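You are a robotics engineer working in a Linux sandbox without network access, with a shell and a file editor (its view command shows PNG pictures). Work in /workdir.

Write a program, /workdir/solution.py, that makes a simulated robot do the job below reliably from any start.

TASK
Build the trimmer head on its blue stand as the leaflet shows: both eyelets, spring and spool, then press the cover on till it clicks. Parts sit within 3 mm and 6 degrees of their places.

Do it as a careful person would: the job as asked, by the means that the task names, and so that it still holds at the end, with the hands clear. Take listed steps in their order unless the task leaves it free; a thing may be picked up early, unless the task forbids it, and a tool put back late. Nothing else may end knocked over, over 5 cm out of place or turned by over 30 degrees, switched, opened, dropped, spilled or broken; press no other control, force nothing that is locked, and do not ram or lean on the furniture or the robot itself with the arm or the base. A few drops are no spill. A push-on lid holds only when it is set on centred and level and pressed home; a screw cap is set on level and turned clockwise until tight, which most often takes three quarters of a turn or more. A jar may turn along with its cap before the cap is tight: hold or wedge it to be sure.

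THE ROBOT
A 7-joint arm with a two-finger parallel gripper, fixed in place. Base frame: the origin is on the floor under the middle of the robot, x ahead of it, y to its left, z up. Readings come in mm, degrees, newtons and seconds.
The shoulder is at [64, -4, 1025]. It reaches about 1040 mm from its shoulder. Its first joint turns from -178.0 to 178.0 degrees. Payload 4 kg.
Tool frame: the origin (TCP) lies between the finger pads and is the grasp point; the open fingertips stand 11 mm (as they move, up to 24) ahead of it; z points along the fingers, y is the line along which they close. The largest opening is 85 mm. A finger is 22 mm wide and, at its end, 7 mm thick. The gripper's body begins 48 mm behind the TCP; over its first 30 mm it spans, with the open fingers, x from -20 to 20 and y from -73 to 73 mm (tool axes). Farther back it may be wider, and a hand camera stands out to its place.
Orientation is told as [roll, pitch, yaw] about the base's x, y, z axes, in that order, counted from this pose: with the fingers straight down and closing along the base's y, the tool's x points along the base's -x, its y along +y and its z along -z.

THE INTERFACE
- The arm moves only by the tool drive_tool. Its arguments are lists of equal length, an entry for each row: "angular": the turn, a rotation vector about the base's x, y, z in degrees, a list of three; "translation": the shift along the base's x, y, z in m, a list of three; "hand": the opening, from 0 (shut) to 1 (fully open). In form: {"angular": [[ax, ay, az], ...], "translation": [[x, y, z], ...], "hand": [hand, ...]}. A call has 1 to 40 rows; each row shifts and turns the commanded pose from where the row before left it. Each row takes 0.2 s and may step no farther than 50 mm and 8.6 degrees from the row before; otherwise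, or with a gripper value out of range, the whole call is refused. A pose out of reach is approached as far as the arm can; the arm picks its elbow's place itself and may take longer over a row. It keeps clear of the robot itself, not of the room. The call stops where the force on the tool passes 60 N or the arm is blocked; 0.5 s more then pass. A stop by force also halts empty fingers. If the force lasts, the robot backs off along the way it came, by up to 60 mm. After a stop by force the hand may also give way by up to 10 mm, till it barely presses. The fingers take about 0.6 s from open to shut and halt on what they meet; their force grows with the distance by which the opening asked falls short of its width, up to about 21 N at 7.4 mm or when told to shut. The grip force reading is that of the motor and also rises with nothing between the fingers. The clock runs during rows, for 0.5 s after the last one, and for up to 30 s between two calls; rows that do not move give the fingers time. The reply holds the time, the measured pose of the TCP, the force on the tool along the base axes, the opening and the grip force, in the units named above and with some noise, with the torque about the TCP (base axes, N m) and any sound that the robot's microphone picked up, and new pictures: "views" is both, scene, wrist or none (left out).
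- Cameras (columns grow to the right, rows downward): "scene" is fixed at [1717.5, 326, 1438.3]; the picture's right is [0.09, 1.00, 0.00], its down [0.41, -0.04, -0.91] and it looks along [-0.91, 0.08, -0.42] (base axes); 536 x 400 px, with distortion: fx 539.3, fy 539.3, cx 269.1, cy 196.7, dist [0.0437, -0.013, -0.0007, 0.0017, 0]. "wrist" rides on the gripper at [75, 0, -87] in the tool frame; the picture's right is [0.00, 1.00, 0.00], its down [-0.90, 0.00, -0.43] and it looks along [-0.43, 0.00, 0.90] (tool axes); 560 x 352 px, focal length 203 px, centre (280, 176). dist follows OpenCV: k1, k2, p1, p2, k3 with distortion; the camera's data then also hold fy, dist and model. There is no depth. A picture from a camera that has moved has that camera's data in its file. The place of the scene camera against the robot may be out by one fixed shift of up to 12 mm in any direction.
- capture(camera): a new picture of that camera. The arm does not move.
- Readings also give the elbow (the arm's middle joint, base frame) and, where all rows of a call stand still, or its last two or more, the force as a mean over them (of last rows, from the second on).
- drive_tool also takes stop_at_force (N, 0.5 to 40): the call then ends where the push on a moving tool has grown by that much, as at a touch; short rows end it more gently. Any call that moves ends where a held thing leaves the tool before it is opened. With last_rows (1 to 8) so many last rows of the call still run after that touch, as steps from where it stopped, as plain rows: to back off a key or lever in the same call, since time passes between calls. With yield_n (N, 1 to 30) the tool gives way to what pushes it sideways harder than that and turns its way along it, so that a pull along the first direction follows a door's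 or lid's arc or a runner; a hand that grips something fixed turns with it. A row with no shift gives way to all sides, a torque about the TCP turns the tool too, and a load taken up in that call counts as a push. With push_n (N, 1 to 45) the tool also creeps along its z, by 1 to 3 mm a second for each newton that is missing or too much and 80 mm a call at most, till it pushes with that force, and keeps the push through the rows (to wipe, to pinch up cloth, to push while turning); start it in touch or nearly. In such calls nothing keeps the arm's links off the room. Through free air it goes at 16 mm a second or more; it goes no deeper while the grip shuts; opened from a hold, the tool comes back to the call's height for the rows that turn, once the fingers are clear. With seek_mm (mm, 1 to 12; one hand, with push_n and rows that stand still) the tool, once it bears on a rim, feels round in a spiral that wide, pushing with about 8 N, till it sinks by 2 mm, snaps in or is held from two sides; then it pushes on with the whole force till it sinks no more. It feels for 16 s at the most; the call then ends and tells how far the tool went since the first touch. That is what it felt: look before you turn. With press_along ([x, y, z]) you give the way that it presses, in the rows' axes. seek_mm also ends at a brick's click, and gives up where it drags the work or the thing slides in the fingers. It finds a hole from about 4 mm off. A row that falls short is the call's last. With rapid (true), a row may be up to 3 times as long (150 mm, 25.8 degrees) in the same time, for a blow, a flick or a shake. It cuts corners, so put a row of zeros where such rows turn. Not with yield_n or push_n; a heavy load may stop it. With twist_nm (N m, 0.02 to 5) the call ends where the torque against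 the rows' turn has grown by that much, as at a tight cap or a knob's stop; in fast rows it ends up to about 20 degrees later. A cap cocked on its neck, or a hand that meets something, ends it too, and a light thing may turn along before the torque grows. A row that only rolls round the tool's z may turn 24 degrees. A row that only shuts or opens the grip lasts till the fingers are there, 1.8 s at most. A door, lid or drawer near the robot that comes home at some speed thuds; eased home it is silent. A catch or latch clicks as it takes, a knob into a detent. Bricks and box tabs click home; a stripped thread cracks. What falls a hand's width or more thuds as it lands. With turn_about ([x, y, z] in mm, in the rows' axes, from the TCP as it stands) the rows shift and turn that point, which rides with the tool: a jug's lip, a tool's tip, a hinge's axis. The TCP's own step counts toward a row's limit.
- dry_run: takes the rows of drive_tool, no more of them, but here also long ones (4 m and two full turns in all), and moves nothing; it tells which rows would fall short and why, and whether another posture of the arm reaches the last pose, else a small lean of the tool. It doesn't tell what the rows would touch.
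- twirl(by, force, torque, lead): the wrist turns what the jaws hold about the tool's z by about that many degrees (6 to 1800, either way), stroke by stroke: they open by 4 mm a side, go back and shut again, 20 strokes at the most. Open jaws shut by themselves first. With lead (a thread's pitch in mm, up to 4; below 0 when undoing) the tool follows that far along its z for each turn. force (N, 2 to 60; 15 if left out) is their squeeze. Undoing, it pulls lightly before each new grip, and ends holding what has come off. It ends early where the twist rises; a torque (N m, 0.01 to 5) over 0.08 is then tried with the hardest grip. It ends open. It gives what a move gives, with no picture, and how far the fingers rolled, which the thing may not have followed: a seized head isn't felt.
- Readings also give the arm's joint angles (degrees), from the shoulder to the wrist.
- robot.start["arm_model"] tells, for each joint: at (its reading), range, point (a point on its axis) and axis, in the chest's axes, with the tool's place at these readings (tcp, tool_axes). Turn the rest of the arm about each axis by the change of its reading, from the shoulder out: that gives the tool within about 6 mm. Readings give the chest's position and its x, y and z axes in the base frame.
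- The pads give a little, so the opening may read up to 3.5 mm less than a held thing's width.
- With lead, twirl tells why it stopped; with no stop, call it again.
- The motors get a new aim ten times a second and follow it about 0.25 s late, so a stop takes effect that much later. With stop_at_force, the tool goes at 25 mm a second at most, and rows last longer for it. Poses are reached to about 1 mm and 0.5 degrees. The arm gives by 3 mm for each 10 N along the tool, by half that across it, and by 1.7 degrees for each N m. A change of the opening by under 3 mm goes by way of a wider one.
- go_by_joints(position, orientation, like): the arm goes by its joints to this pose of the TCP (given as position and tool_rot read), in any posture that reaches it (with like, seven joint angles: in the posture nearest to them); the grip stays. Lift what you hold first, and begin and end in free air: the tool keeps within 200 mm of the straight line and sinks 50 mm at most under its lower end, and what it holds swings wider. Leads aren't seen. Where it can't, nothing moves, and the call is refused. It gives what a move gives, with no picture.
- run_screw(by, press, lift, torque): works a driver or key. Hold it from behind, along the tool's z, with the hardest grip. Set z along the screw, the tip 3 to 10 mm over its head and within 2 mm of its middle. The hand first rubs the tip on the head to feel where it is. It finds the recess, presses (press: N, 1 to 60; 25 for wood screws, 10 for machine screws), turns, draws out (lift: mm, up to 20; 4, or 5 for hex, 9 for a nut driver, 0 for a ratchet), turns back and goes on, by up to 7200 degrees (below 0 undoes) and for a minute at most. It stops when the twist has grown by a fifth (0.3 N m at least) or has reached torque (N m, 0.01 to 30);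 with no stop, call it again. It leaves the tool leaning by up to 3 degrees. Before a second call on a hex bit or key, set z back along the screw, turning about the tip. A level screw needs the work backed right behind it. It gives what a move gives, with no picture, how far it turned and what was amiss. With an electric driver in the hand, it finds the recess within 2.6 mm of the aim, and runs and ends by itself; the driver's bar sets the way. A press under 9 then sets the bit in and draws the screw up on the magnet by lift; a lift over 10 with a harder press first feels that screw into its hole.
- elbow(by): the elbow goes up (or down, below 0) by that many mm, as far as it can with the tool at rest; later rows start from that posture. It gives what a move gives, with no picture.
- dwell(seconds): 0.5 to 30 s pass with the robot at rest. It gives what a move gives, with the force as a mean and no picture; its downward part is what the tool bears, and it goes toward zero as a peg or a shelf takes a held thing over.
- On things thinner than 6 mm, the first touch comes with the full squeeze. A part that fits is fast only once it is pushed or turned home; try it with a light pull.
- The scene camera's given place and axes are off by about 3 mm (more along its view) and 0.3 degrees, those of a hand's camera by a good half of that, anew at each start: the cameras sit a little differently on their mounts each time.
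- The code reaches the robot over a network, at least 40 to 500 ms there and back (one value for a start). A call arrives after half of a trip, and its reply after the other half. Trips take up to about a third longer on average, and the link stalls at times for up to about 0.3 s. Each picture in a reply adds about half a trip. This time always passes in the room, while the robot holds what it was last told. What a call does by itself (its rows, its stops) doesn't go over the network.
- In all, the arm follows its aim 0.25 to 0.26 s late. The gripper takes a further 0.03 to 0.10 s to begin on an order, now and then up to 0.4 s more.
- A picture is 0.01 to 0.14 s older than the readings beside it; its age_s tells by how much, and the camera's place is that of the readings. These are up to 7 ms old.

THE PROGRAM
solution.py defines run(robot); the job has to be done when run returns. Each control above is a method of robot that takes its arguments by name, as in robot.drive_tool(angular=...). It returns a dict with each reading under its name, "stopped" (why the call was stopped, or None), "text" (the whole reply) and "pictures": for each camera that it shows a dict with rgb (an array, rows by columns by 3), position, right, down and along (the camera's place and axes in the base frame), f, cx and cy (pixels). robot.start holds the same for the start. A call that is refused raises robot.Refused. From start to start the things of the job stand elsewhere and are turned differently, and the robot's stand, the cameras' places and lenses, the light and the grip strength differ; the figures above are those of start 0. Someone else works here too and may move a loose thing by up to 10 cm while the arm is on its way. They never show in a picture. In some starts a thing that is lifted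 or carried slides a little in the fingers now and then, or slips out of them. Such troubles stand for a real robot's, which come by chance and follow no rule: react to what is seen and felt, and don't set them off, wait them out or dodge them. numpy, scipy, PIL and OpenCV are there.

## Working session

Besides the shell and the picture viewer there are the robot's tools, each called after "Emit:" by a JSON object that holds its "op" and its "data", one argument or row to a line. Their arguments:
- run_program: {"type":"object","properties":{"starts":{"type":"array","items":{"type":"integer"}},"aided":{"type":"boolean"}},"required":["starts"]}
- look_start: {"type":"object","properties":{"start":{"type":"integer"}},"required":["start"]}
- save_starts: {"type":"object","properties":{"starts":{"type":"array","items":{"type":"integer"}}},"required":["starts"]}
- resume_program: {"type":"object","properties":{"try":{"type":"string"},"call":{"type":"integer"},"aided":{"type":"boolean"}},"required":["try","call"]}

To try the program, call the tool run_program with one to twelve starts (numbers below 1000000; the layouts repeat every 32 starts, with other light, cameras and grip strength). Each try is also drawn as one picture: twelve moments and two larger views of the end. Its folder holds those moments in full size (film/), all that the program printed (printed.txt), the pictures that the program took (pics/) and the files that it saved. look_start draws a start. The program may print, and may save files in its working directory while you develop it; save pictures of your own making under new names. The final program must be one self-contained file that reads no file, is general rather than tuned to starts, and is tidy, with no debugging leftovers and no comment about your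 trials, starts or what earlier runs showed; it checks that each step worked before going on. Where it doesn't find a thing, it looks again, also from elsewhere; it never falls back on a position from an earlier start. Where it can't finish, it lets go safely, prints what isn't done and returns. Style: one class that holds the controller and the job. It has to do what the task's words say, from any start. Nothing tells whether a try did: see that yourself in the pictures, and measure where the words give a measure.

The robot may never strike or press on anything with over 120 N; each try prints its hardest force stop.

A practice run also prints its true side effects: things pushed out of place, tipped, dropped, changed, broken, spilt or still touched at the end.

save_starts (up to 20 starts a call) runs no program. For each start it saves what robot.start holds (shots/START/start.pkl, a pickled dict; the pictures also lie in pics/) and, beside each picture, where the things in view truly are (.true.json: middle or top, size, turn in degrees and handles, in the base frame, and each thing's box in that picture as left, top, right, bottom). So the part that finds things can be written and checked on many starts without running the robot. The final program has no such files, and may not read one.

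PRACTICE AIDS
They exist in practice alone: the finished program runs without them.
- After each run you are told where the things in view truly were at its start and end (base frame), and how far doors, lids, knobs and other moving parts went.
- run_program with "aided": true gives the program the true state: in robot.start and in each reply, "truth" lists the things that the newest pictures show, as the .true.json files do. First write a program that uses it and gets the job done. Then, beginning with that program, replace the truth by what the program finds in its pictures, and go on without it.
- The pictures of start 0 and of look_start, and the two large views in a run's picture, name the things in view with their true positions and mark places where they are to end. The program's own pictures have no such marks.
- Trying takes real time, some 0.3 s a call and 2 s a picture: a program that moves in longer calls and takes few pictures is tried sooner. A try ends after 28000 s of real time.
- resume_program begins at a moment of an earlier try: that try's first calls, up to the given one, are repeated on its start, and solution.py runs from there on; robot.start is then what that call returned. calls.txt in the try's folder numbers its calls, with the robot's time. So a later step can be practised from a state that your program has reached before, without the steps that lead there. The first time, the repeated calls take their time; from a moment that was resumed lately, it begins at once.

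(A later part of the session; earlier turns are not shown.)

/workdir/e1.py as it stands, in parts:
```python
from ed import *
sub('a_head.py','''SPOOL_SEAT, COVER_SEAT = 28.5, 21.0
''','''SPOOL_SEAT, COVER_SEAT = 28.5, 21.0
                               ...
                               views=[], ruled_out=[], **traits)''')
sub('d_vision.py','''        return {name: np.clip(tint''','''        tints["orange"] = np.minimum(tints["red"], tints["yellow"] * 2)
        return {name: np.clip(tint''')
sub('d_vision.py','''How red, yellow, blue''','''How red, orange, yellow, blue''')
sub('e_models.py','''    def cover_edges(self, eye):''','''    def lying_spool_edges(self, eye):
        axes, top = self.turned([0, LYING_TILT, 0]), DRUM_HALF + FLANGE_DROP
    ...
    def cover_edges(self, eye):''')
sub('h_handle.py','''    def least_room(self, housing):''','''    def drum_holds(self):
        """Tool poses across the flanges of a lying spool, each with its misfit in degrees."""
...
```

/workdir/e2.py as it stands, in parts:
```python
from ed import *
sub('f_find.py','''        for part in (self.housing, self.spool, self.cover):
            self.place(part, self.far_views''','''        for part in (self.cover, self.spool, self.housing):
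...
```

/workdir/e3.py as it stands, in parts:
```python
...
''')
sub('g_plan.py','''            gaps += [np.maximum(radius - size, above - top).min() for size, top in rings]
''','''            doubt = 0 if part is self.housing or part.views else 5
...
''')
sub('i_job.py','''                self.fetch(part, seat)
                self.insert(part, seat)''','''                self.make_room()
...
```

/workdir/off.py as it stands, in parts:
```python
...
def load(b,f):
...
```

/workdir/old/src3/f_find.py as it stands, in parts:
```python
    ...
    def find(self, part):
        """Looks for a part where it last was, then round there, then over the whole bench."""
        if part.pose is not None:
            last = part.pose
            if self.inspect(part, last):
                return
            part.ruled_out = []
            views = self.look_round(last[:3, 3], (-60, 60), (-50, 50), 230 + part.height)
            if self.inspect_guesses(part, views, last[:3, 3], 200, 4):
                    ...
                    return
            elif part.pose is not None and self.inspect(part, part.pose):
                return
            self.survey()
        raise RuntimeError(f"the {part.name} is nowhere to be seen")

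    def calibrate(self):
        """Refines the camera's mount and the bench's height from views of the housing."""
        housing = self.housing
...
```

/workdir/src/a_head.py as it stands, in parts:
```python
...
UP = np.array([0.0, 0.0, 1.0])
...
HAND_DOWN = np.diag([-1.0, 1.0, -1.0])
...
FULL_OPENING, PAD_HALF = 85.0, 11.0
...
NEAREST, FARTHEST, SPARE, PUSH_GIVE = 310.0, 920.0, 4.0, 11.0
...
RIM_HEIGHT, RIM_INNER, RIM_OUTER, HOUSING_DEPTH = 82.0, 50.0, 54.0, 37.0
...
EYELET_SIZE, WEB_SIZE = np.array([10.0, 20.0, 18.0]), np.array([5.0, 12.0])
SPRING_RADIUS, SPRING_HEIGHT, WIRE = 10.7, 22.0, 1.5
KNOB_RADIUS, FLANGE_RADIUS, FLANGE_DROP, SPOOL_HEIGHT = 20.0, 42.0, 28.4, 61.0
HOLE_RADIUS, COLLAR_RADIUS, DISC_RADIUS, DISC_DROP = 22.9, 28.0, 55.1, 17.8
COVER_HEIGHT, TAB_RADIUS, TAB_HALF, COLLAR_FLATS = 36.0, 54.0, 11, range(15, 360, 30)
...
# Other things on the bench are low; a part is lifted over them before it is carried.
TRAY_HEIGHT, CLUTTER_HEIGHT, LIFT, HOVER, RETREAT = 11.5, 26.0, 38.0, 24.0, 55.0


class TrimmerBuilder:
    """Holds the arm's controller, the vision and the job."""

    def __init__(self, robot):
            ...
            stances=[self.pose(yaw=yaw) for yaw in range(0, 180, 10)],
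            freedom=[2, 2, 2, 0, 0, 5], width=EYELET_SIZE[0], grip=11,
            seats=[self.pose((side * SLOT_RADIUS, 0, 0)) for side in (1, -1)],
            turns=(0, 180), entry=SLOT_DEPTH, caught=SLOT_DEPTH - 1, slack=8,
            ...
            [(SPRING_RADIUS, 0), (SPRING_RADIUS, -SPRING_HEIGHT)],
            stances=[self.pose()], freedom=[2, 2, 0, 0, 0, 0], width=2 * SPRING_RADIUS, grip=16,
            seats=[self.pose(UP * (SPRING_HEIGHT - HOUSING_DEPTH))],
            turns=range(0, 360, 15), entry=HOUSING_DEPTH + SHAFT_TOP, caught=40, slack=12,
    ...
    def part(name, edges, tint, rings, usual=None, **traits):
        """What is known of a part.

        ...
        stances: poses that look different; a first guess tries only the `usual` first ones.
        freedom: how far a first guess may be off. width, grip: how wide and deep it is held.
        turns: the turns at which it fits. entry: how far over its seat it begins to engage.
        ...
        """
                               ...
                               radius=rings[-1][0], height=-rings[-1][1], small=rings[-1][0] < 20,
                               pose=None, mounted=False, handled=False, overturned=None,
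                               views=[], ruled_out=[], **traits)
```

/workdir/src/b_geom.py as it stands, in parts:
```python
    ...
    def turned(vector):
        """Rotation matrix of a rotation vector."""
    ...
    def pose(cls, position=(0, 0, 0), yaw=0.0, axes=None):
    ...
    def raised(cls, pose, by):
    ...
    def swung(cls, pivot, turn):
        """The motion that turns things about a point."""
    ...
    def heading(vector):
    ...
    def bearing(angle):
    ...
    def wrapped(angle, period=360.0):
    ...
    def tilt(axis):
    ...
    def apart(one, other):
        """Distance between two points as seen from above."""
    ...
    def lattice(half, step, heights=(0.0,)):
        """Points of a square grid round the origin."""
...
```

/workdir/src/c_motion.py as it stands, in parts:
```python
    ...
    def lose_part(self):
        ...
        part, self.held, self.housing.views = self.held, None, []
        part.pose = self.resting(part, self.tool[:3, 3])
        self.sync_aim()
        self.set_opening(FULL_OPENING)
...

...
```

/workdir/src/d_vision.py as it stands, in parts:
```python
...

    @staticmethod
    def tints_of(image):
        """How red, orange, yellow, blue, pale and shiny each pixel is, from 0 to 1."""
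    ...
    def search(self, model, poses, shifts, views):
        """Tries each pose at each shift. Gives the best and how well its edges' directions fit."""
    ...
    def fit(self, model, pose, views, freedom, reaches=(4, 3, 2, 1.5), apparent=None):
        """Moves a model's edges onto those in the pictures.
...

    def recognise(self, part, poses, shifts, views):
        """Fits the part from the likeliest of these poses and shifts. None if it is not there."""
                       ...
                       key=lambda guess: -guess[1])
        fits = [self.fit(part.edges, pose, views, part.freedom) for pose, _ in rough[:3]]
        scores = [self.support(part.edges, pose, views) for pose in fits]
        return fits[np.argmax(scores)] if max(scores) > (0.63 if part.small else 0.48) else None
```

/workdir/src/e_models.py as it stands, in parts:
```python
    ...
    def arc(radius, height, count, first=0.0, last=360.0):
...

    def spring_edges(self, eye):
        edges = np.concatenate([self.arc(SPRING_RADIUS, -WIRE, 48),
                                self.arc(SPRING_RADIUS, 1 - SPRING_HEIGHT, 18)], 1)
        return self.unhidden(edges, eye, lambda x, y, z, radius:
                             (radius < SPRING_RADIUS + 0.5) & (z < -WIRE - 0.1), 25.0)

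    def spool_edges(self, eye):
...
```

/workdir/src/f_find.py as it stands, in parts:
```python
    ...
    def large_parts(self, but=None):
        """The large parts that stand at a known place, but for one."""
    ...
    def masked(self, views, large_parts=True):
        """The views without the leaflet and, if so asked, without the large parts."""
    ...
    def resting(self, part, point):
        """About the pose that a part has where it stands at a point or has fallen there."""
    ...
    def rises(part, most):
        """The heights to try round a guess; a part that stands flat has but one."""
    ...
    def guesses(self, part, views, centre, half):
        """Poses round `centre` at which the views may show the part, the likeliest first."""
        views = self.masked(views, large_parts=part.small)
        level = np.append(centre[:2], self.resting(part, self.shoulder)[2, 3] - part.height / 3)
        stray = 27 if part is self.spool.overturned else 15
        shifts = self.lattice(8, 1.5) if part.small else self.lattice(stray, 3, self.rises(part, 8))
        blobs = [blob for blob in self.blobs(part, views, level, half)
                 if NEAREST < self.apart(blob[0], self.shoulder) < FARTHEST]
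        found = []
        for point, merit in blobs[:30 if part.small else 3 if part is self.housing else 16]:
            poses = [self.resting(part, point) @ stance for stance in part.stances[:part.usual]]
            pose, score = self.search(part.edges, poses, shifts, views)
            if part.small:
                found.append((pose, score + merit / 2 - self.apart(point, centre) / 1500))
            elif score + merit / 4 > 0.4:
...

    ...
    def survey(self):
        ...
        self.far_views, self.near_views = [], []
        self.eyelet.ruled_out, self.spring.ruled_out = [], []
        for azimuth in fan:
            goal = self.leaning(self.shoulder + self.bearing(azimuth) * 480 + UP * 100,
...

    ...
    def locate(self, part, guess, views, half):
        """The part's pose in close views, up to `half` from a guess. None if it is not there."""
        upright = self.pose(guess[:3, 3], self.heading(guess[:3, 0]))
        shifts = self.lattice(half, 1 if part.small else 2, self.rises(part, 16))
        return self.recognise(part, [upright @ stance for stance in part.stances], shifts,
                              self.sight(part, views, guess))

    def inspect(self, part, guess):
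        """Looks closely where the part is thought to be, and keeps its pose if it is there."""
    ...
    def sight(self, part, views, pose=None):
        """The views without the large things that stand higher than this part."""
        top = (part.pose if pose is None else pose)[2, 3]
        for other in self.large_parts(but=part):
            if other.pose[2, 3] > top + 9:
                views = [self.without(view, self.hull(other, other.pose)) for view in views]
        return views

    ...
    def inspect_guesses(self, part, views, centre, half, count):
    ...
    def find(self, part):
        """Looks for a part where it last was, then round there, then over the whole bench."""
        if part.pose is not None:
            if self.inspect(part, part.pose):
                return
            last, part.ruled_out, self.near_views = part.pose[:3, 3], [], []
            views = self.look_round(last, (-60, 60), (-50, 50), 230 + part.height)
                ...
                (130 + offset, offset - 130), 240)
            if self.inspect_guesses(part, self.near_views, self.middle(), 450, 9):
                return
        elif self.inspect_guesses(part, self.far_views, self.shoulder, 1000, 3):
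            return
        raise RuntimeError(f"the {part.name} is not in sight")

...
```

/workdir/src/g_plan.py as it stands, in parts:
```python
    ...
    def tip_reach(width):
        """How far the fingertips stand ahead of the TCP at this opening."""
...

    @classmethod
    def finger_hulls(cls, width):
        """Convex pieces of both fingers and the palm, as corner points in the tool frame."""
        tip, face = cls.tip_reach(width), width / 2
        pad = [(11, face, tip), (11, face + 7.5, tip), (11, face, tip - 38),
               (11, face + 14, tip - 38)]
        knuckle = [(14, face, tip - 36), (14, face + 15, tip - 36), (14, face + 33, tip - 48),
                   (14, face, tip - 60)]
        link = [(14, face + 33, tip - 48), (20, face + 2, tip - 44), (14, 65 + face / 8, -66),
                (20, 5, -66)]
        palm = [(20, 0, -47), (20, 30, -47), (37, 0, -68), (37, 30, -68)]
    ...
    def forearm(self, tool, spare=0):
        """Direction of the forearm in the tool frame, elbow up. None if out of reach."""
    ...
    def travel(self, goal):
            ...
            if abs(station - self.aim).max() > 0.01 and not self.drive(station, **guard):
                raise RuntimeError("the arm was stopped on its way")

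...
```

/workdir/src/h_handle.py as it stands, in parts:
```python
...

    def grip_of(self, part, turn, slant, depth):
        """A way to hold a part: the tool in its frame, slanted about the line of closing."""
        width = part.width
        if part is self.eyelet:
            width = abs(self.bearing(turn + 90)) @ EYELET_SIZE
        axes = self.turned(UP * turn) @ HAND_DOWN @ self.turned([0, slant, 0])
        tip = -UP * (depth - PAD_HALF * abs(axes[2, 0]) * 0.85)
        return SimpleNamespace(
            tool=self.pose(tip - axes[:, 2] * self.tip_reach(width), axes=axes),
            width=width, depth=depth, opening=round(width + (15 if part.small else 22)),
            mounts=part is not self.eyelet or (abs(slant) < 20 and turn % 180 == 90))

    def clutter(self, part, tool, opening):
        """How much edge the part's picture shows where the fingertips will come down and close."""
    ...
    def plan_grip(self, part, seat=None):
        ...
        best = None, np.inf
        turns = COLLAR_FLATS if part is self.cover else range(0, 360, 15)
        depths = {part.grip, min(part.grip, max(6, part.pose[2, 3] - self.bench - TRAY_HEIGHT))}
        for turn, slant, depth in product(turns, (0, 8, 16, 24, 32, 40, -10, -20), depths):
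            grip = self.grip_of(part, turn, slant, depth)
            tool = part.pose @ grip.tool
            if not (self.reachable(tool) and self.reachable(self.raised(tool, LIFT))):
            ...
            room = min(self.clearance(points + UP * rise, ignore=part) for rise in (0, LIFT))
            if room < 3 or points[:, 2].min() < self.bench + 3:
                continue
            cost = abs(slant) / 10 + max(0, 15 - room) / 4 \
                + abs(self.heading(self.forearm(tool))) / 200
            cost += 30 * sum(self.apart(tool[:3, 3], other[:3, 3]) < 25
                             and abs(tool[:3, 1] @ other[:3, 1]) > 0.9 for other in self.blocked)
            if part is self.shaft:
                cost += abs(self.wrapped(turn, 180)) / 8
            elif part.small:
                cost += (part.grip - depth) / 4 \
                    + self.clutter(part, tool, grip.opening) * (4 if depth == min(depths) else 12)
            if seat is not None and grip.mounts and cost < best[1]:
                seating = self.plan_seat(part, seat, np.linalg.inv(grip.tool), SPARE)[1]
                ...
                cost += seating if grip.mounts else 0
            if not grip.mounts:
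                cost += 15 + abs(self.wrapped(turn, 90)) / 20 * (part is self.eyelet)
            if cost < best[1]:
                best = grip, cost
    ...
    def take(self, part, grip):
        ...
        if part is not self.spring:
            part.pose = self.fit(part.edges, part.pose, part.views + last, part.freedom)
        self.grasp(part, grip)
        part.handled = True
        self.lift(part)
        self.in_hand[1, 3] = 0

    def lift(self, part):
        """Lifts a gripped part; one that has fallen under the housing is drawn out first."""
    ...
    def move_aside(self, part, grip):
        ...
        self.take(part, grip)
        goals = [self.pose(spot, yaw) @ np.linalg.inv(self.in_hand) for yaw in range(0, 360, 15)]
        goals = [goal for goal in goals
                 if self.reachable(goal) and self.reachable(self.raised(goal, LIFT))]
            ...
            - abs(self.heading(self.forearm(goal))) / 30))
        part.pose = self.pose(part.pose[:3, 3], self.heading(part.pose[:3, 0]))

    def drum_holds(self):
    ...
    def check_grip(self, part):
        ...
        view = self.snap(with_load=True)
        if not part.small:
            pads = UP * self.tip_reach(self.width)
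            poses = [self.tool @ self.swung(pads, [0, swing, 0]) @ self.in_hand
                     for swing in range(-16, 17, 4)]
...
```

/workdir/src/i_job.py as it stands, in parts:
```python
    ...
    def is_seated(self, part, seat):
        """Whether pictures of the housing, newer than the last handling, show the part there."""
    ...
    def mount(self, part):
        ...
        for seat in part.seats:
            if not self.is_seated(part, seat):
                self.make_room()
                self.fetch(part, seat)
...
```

```bash
cd /workdir && sed -n 8,22p runs/038_start27/trace.txt | cut -c1-200; grep -E "OFF|out of reach|LOST" runs/038_*/trace.txt | cut -c1-220; grep -n go_by runs/036_start4104/calls.txt; python - <<'E'
import glob,json,numpy as np,cv2
sh=np.array([64,-4,1025])
for st,a,b in((4104,20,42),(27,47,62)):
  fs=sorted(glob.glob(f'/workdir/runs/036_start{st}/pics/*_wrist.json')); T=[l.split()[1] for l in open(f'/workdir/runs/036_start{st}/calls.txt')]
  for i,f in list(enumerate(fs))[a:b]:
    c=json.load(open(f)); cam=np.stack([c['right'],c['down'],c['along']],1); ax=cam@np.array([[0,1,0],[-.9,0,-.43],[-.43,0,.9]]); p=np.array(c['position'])-ax@[75,0,-87]; d=p-sh
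    k=int(f[-14:-11])-i
    print(st,f[-14:-11],'call',k,T[k-1],np.round(p),'az %.0f r %.0f yaw %.0f lean %.0f'%(np.degrees(np.arctan2(d[1],d[0])),np.hypot(*d[:2]),np.degrees(np.arctan2(-ax[1,0],-ax[0,0])),np.degrees(np.arccos(min(1,-ax[2,2])))))
E
```

```text
 #12 c42 seated eyelet False 0.19 
  #12 c42 look_round
  #21 c70 inspect eyelet sup 0.90 [674.8 239.2 820.2] y-103.3 t0.0 ERR [-1.2 -0.8 -1.8] yaw -0.3 tilt0
  #21 c70 take eyelet slant 0 turn -90 d8 True [674.8 239.2 820.2] y-103.3 t0.0 ERR [-1.2 -0.8 -1.8] yaw -0.3 tilt0
  #22 c74 last eyelet 0.74 [674.8 239.2 821.2]
 #22 c88 held w 10.1 [ 0.1  0.  16.6] [674.7 239.1 821.3] y-103.0 t0.0 ERR [ -0.3  -0.9 -38.7] yaw -0.0 tilt3
  #22 c88 insert
  #23 c91 hover w 10.1 [ 0.1  0.  16.6] [446.6 362.7 924.5] y-46.5 t0.3 ERR [-0.4 -0.3 -0.5] yaw 0.5 tilt2
   #23 c91 check_housing housing sup 0.82 [412.4 402.  882.4] y-46.9 t0.0 ERR [-0.6 -1.   0.4] yaw 0.1 tilt0
  #23 c100 stop [447.8 364.1 897.6] F [-0.1, 0.5, 0.8] w 10.1 stopped in row 17: the force on the tool changed by as much as was asked; the commanded pose now lies on the row's line, as far along as t
 #23 c100 release [447.9 364.2 881. ] y-46.9 t0.2 ERR [-0.1 -0.8 -1. ] yaw 0.1 tilt1 F [-0.1, 0.5, 0.8] rel [51.8  0.1 -1.4]
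   #25 c110 inspect housing sup 0.88 [412.5 402.  882.4] y-46.8 t0.0 ERR [-0.5 -1.   0.4] yaw 0.2 tilt0
 #25 c110 seated eyelet True 0.74 [447.9 363.6 881.9] y-46.9 t0.8 ERR [-0.9 -1.5 -0.1] yaw 0.1 tilt0
 #25 c110 seated eyelet False 0.21 
  #26 c113 inspect eyelet sup 0.90 [712.3 272.9 820.1] y90.7 t0.0 ERR [-0.7 -1.1 -1.9] yaw -0.3 tilt0
runs/038_start27/trace.txt:  #38 c190 LOST [626.4 319.5 980.3] F [-0.9, -0.2, 0.1] w 85.4 
runs/038_start27/trace.txt:   #61 c279 OFF [1.2 0.2 7.2] j [7.5, 65.7, -3.5, 23.8, 1.4, 85.0, -16.7] [777.9 114.2 893.2] F [-0.7, 0.0, -0.3] w 84.9 
runs/038_start27/trace.txt:   #61 c279 LOST [777.9 114.2 893.2] F [-0.7, 0.0, -0.3] w 84.9 
runs/038_start30/trace.txt:   #57 c294 LOST [605.4 290.7 966.5] F [0.3, -0.7, 1.3] w 85.3 
71:71 185.2 s go_by_joints
4104 079 call 59 157.1 [526.  59. 940.] az 8 r 467 yaw -173 lean 13
4104 082 call 61 159.7 [408.  15. 941.] az 3 r 345 yaw -177 lean 13
4104 091 call 69 179.2 [ 467. -254. 1124.] az -32 r 474 yaw 148 lean 25
4104 093 call 70 182.4 [ 539.  -62. 1126.] az -7 r 478 yaw 173 lean 25
4104 096 call 72 188.4 [ 516.  146. 1130.] az 18 r 476 yaw -162 lean 25
4104 098 call 73 189.6 [ 410.  327. 1124.] az 44 r 479 yaw -137 lean 25
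4104 100 call 74 192.0 [ 239.  444. 1125.] az 69 r 481 yaw -112 lean 25
4104 103 call 76 196.6 [  36.  478. 1125.] az 93 r 482 yaw -87 lean 25
4104 107 call 79 201.3 [345. 260. 941.] az 43 r 386 yaw -137 lean 13
4104 110 call 81 204.8 [459. 312. 938.] az 39 r 506 yaw -142 lean 13
4104 113 call 83 209.9 [581. 358. 938.] az 35 r 631 yaw -145 lean 13
4104 117 call 86 220.6 [693. 404. 943.] az 33 r 750 yaw -147 lean 13
4104 120 call 88 223.5 [782. 176. 941.] az 14 r 740 yaw -166 lean 13
4104 123 call 90 226.1 [657. 133. 941.] az 13 r 608 yaw -167 lean 13
4104 127 call 93 230.5 [540.  89. 937.] az 11 r 485 yaw -170 lean 13
4104 130 call 95 233.4 [423.  47. 938.] az 8 r 363 yaw -172 lean 13
4104 135 call 99 240.7 [600. 256. 868.] az 26 r 596 yaw 128 lean 4
4104 140 call 103 245.9 [647. 198. 874.] az 19 r 617 yaw -152 lean 4
4104 150 call 112 266.0 [478. 382. 942.] az 43 r 566 yaw -135 lean 4
4104 162 call 123 284.0 [405. 385. 930.] az 49 r 517 yaw -135 lean 4
4104 167 call 127 291.1 [513. 401. 932.] az 42 r 605 yaw -74 lean 4
4104 171 call 130 298.3 [364. 304. 868.] az 46 r 430 yaw -74 lean 4
27 196 call 149 289.9 [463. 115. 942.] az 17 r 416 yaw -164 lean 13
27 200 call 152 293.6 [650. 228. 868.] az 22 r 631 yaw -144 lean 4
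27 205 call 156 299.4 [710. 272. 876.] az 23 r 703 yaw -179 lean 4
27 220 call 170 325.3 [447. 364. 940.] az 44 r 531 yaw -137 lean 4
27 232 call 181 341.0 [374. 370. 930.] az 50 r 486 yaw -137 lean 4
27 237 call 185 346.4 [485. 378. 932.] az 42 r 569 yaw -77 lean 4
27 241 call 188 352.4 [688. -25. 869.] az -2 r 625 yaw -77 lean 4
27 245 call 191 356.4 [808. 207. 873.] az 16 r 773 yaw -156 lean 13
27 248 call 193 361.9 [784. 247. 875.] az 19 r 763 yaw -157 lean 13
27 251 call 195 364.4 [864. 317. 873.] az 22 r 862 yaw 120 lean 36
27 255 call 198 367.9 [601. 198. 869.] az 21 r 574 yaw 123 lean 4
27 259 call 201 372.5 [685. 643. 875.] az 46 r 897 yaw 141 lean 36
27 265 call 206 386.9 [362. 329. 869.] az 48 r 447 yaw -137 lean 4
27 269 call 209 393.0 [ 184.  463. 1124.] az 76 r 482 yaw -105 lean 26
27 272 call 211 395.6 [ 368.  366. 1125.] az 51 r 479 yaw -130 lean 25
```

```bash
cd /workdir && sed -n 61,70p runs/036_start4104/calls.txt | tr '\n' ';'; echo; sed -n 200,210p runs/036_start27/calls.txt | tr '\n' ';'; echo; ls runs/036_start4104/film; grep -n "#2[0-2] " runs/038_start4104/trace.txt | cut -c1-160; sed -n 1,30p runs/038_start4104/trace.txt | grep -i -E "stop|off" | cut -c1-200
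```

```text
61 159.7 s drive_tool;62 161.4 s drive_tool;63 162.6 s drive_tool;64 164.8 s drive_tool;65 165.8 s drive_tool;66 167.0 s drive_tool;67 174.6 s drive_tool;68 175.6 s drive_tool;69 179.2 s drive_tool;70 182.4 s drive_tool;
200 371.5 s drive_tool;201 372.5 s drive_tool;202 373.4 s drive_tool;203 374.5 s drive_tool;204 382.4 s drive_tool;205 385.8 s drive_tool;206 386.9 s drive_tool;207 388.2 s drive_tool;208 391.5 s drive_tool;209 393.0 s drive_tool;210 394.2 s drive_tool;
00_0s.png
01_25s.png
02_95s.png
03_115s.png
04_151s.png
05_197s.png
06_245s.png
07_304s.png
08_381s.png
09_450s.png
10_555s.png
11_657s.png
10:  #21 c70 inspect eyelet sup 0.85 [646.6 197.4 819.5] y-62.3 t0.0 ERR [ 0.6 -1.6 -2.5] yaw -0.3 tilt0
11:  #21 c70 take eyelet slant 10 turn -90 d8 True [646.6 197.4 819.5] y-62.3 t0.0 ERR [ 0.6 -1.6 -2.5] yaw -0.3 tilt0
12:  #22 c74 last eyelet 0.73 [646.6 197.4 821.5]
13: #22 c86 held w 10.1 [-1.2  0.  19.8] [646.5 197.4 821.4] y-61.8 t0.0 ERR [  0.5  -0.6 -37.6] yaw 0.2 tilt2
14:  #22 c86 insert
  #23 c98 stop [479.  387.5 916.3] F [1.1, 1.7, 0.2] w 10.1 stopped in row 8: the force on the tool changed by as much as was asked; the commanded pose now lies on the row's line, as far along as the 
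  #23 c99 stop [479.9 387.6 900.3] F [0.5, 3.7, 0.1] w 10.1 stopped in row 13: the force on the tool changed by as much as was asked; the commanded pose now lies on the row's line, as far along as the
  #28 c130 stop [404.5 459.2 895. ] F [-2.0, 1.6, 1.4] w 9.7 stopped in row 18: the force on the tool changed by as much as was asked; the commanded pose now lies on the row's line, as far along as th
```

```bash
cd /workdir && python - <<'E'
import glob,re,numpy as np,collections
R=collections.defaultdict(list)
for f in sorted(glob.glob('runs/0*/trace.txt')):
    if int(f[5:8])<19: continue
    cur=None
    for l in open(f):
        m=re.search(r' take (\w+) slant',l)
        if m: cur=m[1]
        m=re.search(r'hover w ([\d.]+).*ERR \[(.*?)\] yaw (\S+) tilt(\d+)',l)
        if m and cur in('eyelet','spring'): R[cur].append((*map(float,m[2].split()),float(m[4]),f[5:-10]))
for k,r in R.items():
    a=np.array([x[:4] for x in r]); print(k,len(a),np.percentile(abs(a),[50,90,99,100],axis=0).T.round(1).tolist())
    print([x for x in r if abs(x[2])>2.5 or x[3]>6 or np.hypot(x[0],x[1])>3][:12])
E
```

```text
eyelet 102 [[0.5, 1.2, 1.5, 1.7], [0.6, 1.3, 1.5, 1.5], [0.6, 1.6, 2.7, 3.0], [1.0, 1.0, 4.0, 4.0]]
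[(1.0, -0.4, 2.7, 0.0, '026_start2'), (0.9, 1.0, 3.0, 1.0, '038_start30')]
spring 51 [[0.4, 1.3, 1.6, 1.6], [0.5, 1.3, 1.8, 1.8], [2.1, 2.8, 3.7, 4.4], [0.0, 1.0, 1.0, 1.0]]
[(-0.0, 0.1, -2.7, 0.0, '019_start8'), (-0.4, -0.4, -4.4, 1.0, '020_start104'), (-0.5, 0.1, -2.6, 0.0, '025_start105'), (0.9, 0.3, 2.7, 0.0, '025_start171'), (-0.3, 0.4, -3.0, 0.0, '025_start204'), (-0.9, -1.8, 2.8, 0.0, '033_start256'), (0.4, -0.4, 2.8, 0.0, '033_start261'), (-0.1, -0.8, -2.8, 0.0, '033_start263'), (-1.0, -1.7, -2.9, 0.0, '033_start268')]
```

```bash
cd /workdir && python - <<'E'
def sub(p,a,b):
    p='src/'+p; s=open(p).read(); assert s.count(a)==1,a
    open(p,'w').write(s.replace(a,b))
# ---- parts
sub('a_head.py','''            freedom=[2, 2, 2, 0, 0, 5], width=EYELET_SIZE[0], grip=11,
''','''            tumbles=self.tumbles(EYELET_SIZE, 0) + self.tumbles(EYELET_SIZE, 90),
            freedom=[2, 2, 2, 0, 0, 5], width=EYELET_SIZE[0], grip=11,
''')
sub('a_head.py','''            stances=[self.pose()], freedom=[2, 2, 0, 0, 0, 0], width=2 * SPRING_RADIUS, grip=16,
''','''            stances=[self.pose()], tumbles=self.tumbles(SPRING_SIZE, 0),
            freedom=[2, 2, 0, 0, 0, 0], width=2 * SPRING_RADIUS, grip=16,
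''')
sub('a_head.py','''SPRING_RADIUS, SPRING_HEIGHT, WIRE = 10.7, 22.0, 1.5
''','''SPRING_RADIUS, SPRING_HEIGHT, WIRE = 10.7, 22.0, 1.5
SPRING_SIZE = np.array([2 * SPRING_RADIUS, 2 * SPRING_RADIUS, SPRING_HEIGHT])
''')
sub('a_head.py','''TRAY_HEIGHT, CLUTTER_HEIGHT, LIFT, HOVER, RETREAT = 11.5, 26.0, 38.0, 24.0, 55.0
''','''TRAY_HEIGHT, CLUTTER_HEIGHT, LIFT, HOVER, RETREAT = 11.5, 26.0, 38.0, 24.0, 55.0

# A small part that lies is taken at the first slant and stands up at the second.
LYING_SLANT, STANDING_SLANT = 50, -28
''')
sub('a_head.py','''        freedom: how far a first guess may be off.''','''        tumbles: further stances, which a small part may have once it has been dropped.
        freedom: how far a first guess may be off.''')
sub('a_head.py','''pose=None, mounted=False, handled=False, overturned=None,
                               views=[], ruled_out=[], **traits)''','''pose=None, mounted=False, handled=False, dropped=False,
                               overturned=None, views=[], ruled_out=[], **traits)''')
sub('b_geom.py','''    @staticmethod
    def apply(''','''    @classmethod
    def tumbles(cls, size, roll):
        """Poses of a box that has fallen on its x side or, rolled by 90, on its y side."""
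        middle = -UP * size[2] / 2
        fallen = cls.swung(middle, [0, 90, 0]) @ cls.pose(yaw=roll)
        fallen = cls.raised(fallen, (size[roll // 90] - size[2]) / 2)
        return [cls.pose(yaw=yaw) @ fallen for yaw in range(0, 180, 10)]

    @staticmethod
    def apply(''')
sub('c_motion.py','''        part.pose = self.resting(part, self.tool[:3, 3])
''','''        part.pose, part.dropped = self.resting(part, self.tool[:3, 3]), True
''')
# ---- models
sub('e_models.py','''    def spring_edges(self, eye):
        edges''','''    def spring_edges(self, eye):
        if abs(eye[2]) < 0.8 * self.apart(eye, 0):
            side = self.heading(eye)
            return np.concatenate([self.arc(SPRING_RADIUS, z, 9, side - 65, side + 65)
                                   for z in np.linspace(-1, 1 - SPRING_HEIGHT, 7)], 1)
        edges''')
sub('d_vision.py','''        fits = [self.fit(part.edges, pose, views, part.freedom) for pose, _ in rough[:3]]
''','''        fits = [self.refit(part, pose, views) for pose, _ in rough[:3]]
''')
sub('d_vision.py','''    def recognise(self''','''    def lies(self, part, pose):
        """Whether this is the pose of a small part that has fallen over."""
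        return part.small and self.tilt(pose[:3, 2]) > 45

    def refit(self, part, pose, views):
        flat = np.r_[2, 2, 2, 5 * abs(pose[2, :3]).round()]
        return self.fit(part.edges, pose, views, flat if self.lies(part, pose) else part.freedom)

    def recognise(self''')
# ---- finding
sub('f_find.py','''        elif not part.small and self.housing.pose is not None \\
                and self.apart(point, self.housing.pose[:3, 3]) < 50:
            top = self.bench + RIM_HEIGHT + part.seats[0][2, 3] + 13
        return self.pose(np.append(point[:2], top))
''','''        elif self.over_housing(point):
            rise = part.height - HOUSING_DEPTH if part.small else part.seats[0][2, 3] + 13
            top = self.bench + RIM_HEIGHT + rise
        return self.pose(np.append(point[:2], top))

    def over_housing(self, point):
        return self.housing.pose is not None \\
            and self.apart(point, self.housing.pose[:3, 3]) < RIM_INNER

    @staticmethod
    def stances(part, count=None):
        return part.stances[:count] + (part.tumbles if part.small and part.dropped else [])
''')
sub('f_find.py','''        views = self.masked(views, large_parts=part.small)
        level = np.append(centre[:2], self.resting(part, self.shoulder)[2, 3] - part.height / 3)
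''','''        inside = half < RIM_INNER
        views = self.masked(views, large_parts=part.small and not inside)
        top = self.resting(part, centre if inside else self.shoulder)[2, 3]
        level = np.append(centre[:2], top - part.height / 3)
''')
sub('f_find.py','''                 if NEAREST < self.apart(blob[0], self.shoulder) < FARTHEST]
''','''                 if NEAREST < self.apart(blob[0], self.shoulder) < FARTHEST
                 and not (inside and self.apart(blob[0], centre) > half)]
''')
sub('f_find.py','''@ stance for stance in part.stances[:part.usual]]''','''@ stance for stance in self.stances(part, part.usual)]''')
sub('f_find.py','''                found.append((pose, score + merit / 2 - self''','''                found.append((pose, score + merit / 2 - self''')
sub('f_find.py','''        upright = self.pose(guess[:3, 3], self.heading(guess[:3, 0]))
        shifts = self.lattice(half, 1 if part.small else 2, self.rises(part, 16))
        return self.recognise(part, [upright @ stance for stance in part.stances], shifts,
                              self.sight(part, views, guess))
''','''        upright = self.resting(part, self.apply(guess, -UP * part.height / 2)) if part.small \\
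            else self.pose(guess[:3, 3], self.heading(guess[:3, 0]))
        shifts = self.lattice(half, 1 if part.small else 2, self.rises(part, 16))
        return self.recognise(part, [upright @ stance for stance in self.stances(part)], shifts,
                              self.sight(part, views, upright))
''')
sub('f_find.py','''        """The views without the large things that stand higher than this part."""
        top = (part.pose if pose is None else pose)[2, 3]
        for other in self.large_parts(but=part):
            if other.pose[2, 3] > top + 9:
''','''        """The views without the large things that stand higher than this part and beside it."""
        top = (part.pose if pose is None else pose)[:3, 3]
        for other in self.large_parts(but=part):
            if other.pose[2, 3] > top[2] + 9 and not (part.small and self.over_housing(top)):
''')
sub('f_find.py','''        if part.pose is not None:
            if self.inspect(part, part.pose):
                return
            last''','''        if part.pose is not None and self.inspect(part, part.pose):
            return
        if part.small and part.dropped and self.inspect_guesses(
                part, self.housing.views, self.housing.pose[:3, 3], RIM_INNER - 4, 2):
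            return
        if part.pose is not None:
            last''')
sub('f_find.py','''        self.eyelet.ruled_out, self.spring.ruled_out = [], []
''','''        if self.surveys % 2:
            self.eyelet.ruled_out, self.spring.ruled_out = [], []
''')
sub('f_find.py','''self.middle(), 450, 9):
                return
''','''self.middle(), 450, 9):
                return
            part.dropped = part.handled
''')
sub('g_plan.py','''                raise RuntimeError("the arm was stopped on its way")''','''                reason = self.reading["stopped"] or "out of reach"
                raise RuntimeError(f"the arm was stopped on its way ({reason})")''')
# ---- handling
sub('h_handle.py','''    def grip_of(self, part, turn, slant, depth):
        """A way to hold a part: the tool in its frame, slanted about the line of closing."""
        width = part.width
        if part is self.eyelet:
            width = abs(self.bearing(turn + 90)) @ EYELET_SIZE
        axes = self.turned(UP * turn) @ HAND_DOWN @ self.turned([0, slant, 0])
        tip = -UP * (depth - PAD_HALF * abs(axes[2, 0]) * 0.85)
        return SimpleNamespace(
            tool=self.pose(tip - axes[:, 2] * self.tip_reach(width), axes=axes),
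            width=width, depth=depth, opening=round(width + (15 if part.small else 22)),
            mounts=part is not self.eyelet or (abs(slant) < 20 and turn % 180 == 90))
''','''    def grip_of(self, part, turn, slant, depth, top=np.eye(4)):
        """A way to hold a part's top: the tool in its frame, slanted about the line of closing."""
        axes = self.turned(UP * turn) @ HAND_DOWN @ self.turned([0, slant, 0])
        width = abs(top[:3, :3] @ axes[:, 1]) @ EYELET_SIZE if part is self.eyelet else part.width
        tip = -UP * (depth - PAD_HALF * abs(axes[2, 0]) * 0.85)
        return SimpleNamespace(
            tool=top @ self.pose(tip - axes[:, 2] * self.tip_reach(width), axes=axes),
            width=width, depth=depth, slant=slant, cost=abs(slant) / 10,
            opening=round(width + (15 if part.small else 22)),
            mounts=part is not self.eyelet or (abs(slant) < 20 and turn % 180 == 90))

    def grips(self, part):
        """The ways to hold a part where it is. Some only serve to put it somewhere else."""
        top, depth = np.eye(4), part.grip
        turns = COLLAR_FLATS if part is self.cover else range(0, 360, 15)
        slants, lying = (0, 8, 16, 24, 32, 40, -10, -20), self.lies(part, part.pose)
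        if lying:
            up = part.pose[2, :3].round()
            thickness = abs(up) @ (EYELET_SIZE if part is self.eyelet else SPRING_SIZE)
            top = self.pose((up * thickness - UP * part.height) / 2,
                            axes=np.stack([UP, np.cross(up, UP), up], 1))
            slants, depth = slants + (LYING_SLANT,), min(depth, thickness - 3.5)
        cramped = part.small and self.over_housing(part.pose[:3, 3])
        depths = {depth, min(depth, max(6, (part.pose @ top)[2, 3] - self.bench - TRAY_HEIGHT))}
        for turn, slant, depth, aside in product(
                turns, slants, depths, (0, -6, 6, -10, 10) if cramped else [0]):
            grip = self.grip_of(part, turn, slant, depth,
                                top @ self.pose(self.bearing(turn) * aside))
            grip.mounts &= not (lying or aside)
            grip.opening -= 8 * cramped
            grip.cost += abs(aside) / 3
            if part is self.shaft:
                grip.cost += abs(self.wrapped(turn, 180)) / 8
            elif part is self.eyelet or lying:
                grip.cost += abs(self.wrapped(turn, 90)) / 20 + 20 * (lying and turn % 90 != 0)
            if slant == LYING_SLANT:
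                grip.cost += 100 if turn % 180 else -20
            yield grip
''')
sub('h_handle.py','''        turns = COLLAR_FLATS if part is self.cover else range(0, 360, 15)
        depths = {part.grip, min(part.grip, max(6, part.pose[2, 3] - self.bench - TRAY_HEIGHT))}
        for turn, slant, depth in product(turns, (0, 8, 16, 24, 32, 40, -10, -20), depths):
            grip = self.grip_of(part, turn, slant, depth)
            tool''','''        for grip in self.grips(part):
            tool''')
sub('h_handle.py','''            if room < 3 or points[:, 2].min() < self.bench + 3:
                continue
            cost = abs(slant) / 10 + max(0, 15 - room) / 4 \\
                + abs(self.heading(self.forearm(tool))) / 200
''','''            if room < (1 if part.dropped else 3) or points[:, 2].min() < self.bench + 1:
                continue
            cost = grip.cost + max(0, 15 - room) / 4 + abs(self.heading(self.forearm(tool))) / 200
''')
sub('h_handle.py','''            if part is self.shaft:
                cost += abs(self.wrapped(turn, 180)) / 8
            elif part.small:
                cost += (part.grip - depth) / 4 \\
                    + self.clutter(part, tool, grip.opening) * (4 if depth == min(depths) else 12)
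''','''            if part.small and part is not self.shaft:
                low = points[:, 2].min() < self.bench + TRAY_HEIGHT - 2
                cost += (part.grip - grip.depth) / 4 \\
                    + self.clutter(part, tool, grip.opening) * (12 if low else 4)
''')
sub('h_handle.py','''            if not grip.mounts:
                cost += 15 + abs(self.wrapped(turn, 90)) / 20 * (part is self.eyelet)
''','''            if not grip.mounts:
                cost += 15
''')
sub('h_handle.py','''            part.pose = self.fit(part.edges, part.pose, part.views + last, part.freedom)''','''            part.pose = self.refit(part, part.pose, part.views + last)''')
sub('h_handle.py','''        self.lift(part)
        self.in_hand[1, 3] = 0
''','''        self.lift(part)
        self.in_hand[1, 3] = 0
''')
sub('h_handle.py','''        goals = [self.pose(spot, yaw) @ np.linalg.inv(self.in_hand) for yaw in range(0, 360, 15)]
''','''        hold = np.linalg.inv(self.in_hand)
        if self.lies(part, part.pose):
            slant = STANDING_SLANT if grip.slant == LYING_SLANT else grip.slant
            hold = self.grip_of(part, 0, slant, grip.depth).tool
        goals = [self.pose(spot, yaw) @ hold for yaw in range(0, 360, 15)]
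''')
sub('h_handle.py','''        part.pose = self.pose(part.pose[:3, 3], self.heading(part.pose[:3, 0]))
''','''        if not part.small:
            part.pose = self.pose(part.pose[:3, 3], self.heading(part.pose[:3, 0]))
''')
sub('i_job.py','''        return not part.small and part.pose is not None and self.housing.pose is not None \\
            and self.apart(part.pose[:3, 3], self.housing.pose[:3, 3]) < 50
''','''        return part.pose is not None and self.over_housing(part.pose[:3, 3])
''')
sub('i_job.py','''                if not self.is_seated(part, seat):
                    raise''','''                part.dropped = not self.is_seated(part, seat)
                if part.dropped:
                    raise''')
E
grep -n "is_on_housing\|depths" src/[a-k]_*.py; grep -n "def plan_grip" -A32 src/h_handle.py
```

```text
src/f_find.py:162:        if part.mounted or part is self.housing and self.is_on_housing(self.cover):
src/h_handle.py:27:        depths = {depth, min(depth, max(6, (part.pose @ top)[2, 3] - self.bench - TRAY_HEIGHT))}
src/h_handle.py:29:                turns, slants, depths, (0, -6, 6, -10, 10) if cramped else [0]):
src/h_handle.py:325:        if self.least_room(self.housing.pose) > 8 or self.is_on_housing(self.spool):
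src/i_job.py:14:    def is_on_housing(self, part):
src/i_job.py:61:            if not self.housing.views and not self.is_on_housing(cover):
50:    def plan_grip(self, part, seat=None):
51-        """The best way to take the part where it stands, fit for its seat if there is one."""
52-        best = None, np.inf
53-        for grip in self.grips(part):
54-            tool = part.pose @ grip.tool
55-            if not (self.reachable(tool) and self.reachable(self.raised(tool, LIFT))):
56-                continue
57-            points = self.apply(tool, self.hand_points(grip.opening))
58-            room = min(self.clearance(points + UP * rise, ignore=part) for rise in (0, LIFT))
59-            if room < (1 if part.dropped else 3) or points[:, 2].min() < self.bench + 1:
60-                continue
61-            cost = grip.cost + max(0, 15 - room) / 4 + abs(self.heading(self.forearm(tool))) / 200
62-            cost += 30 * sum(self.apart(tool[:3, 3], other[:3, 3]) < 25
63-                             and abs(tool[:3, 1] @ other[:3, 1]) > 0.9 for other in self.blocked)
64-            if part.small and part is not self.shaft:
65-                low = points[:, 2].min() < self.bench + TRAY_HEIGHT - 2
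66-                cost += (part.grip - grip.depth) / 4 \
67-                    + self.clutter(part, tool, grip.opening) * (12 if low else 4)
68-            if seat is not None and grip.mounts and cost < best[1]:
69-                seating = self.plan_seat(part, seat, np.linalg.inv(grip.tool), SPARE)[1]
70-                grip.mounts = seating < 15
71-                cost += seating if grip.mounts else 0
72-            if not grip.mounts:
73-                cost += 15
74-            if cost < best[1]:
75-                best = grip, cost
76-        if best[0] is None:
77-            raise RuntimeError(f"the hand cannot get at the {part.name}")
78-        return best[0]
79-
80-    def seat_room(self, part, tool, spare):
81-        """Room for the hand that brings a part down to this pose; very little if out of reach."""
82-        if not all(self.reachable(self.raised(tool, rise), spare)
```

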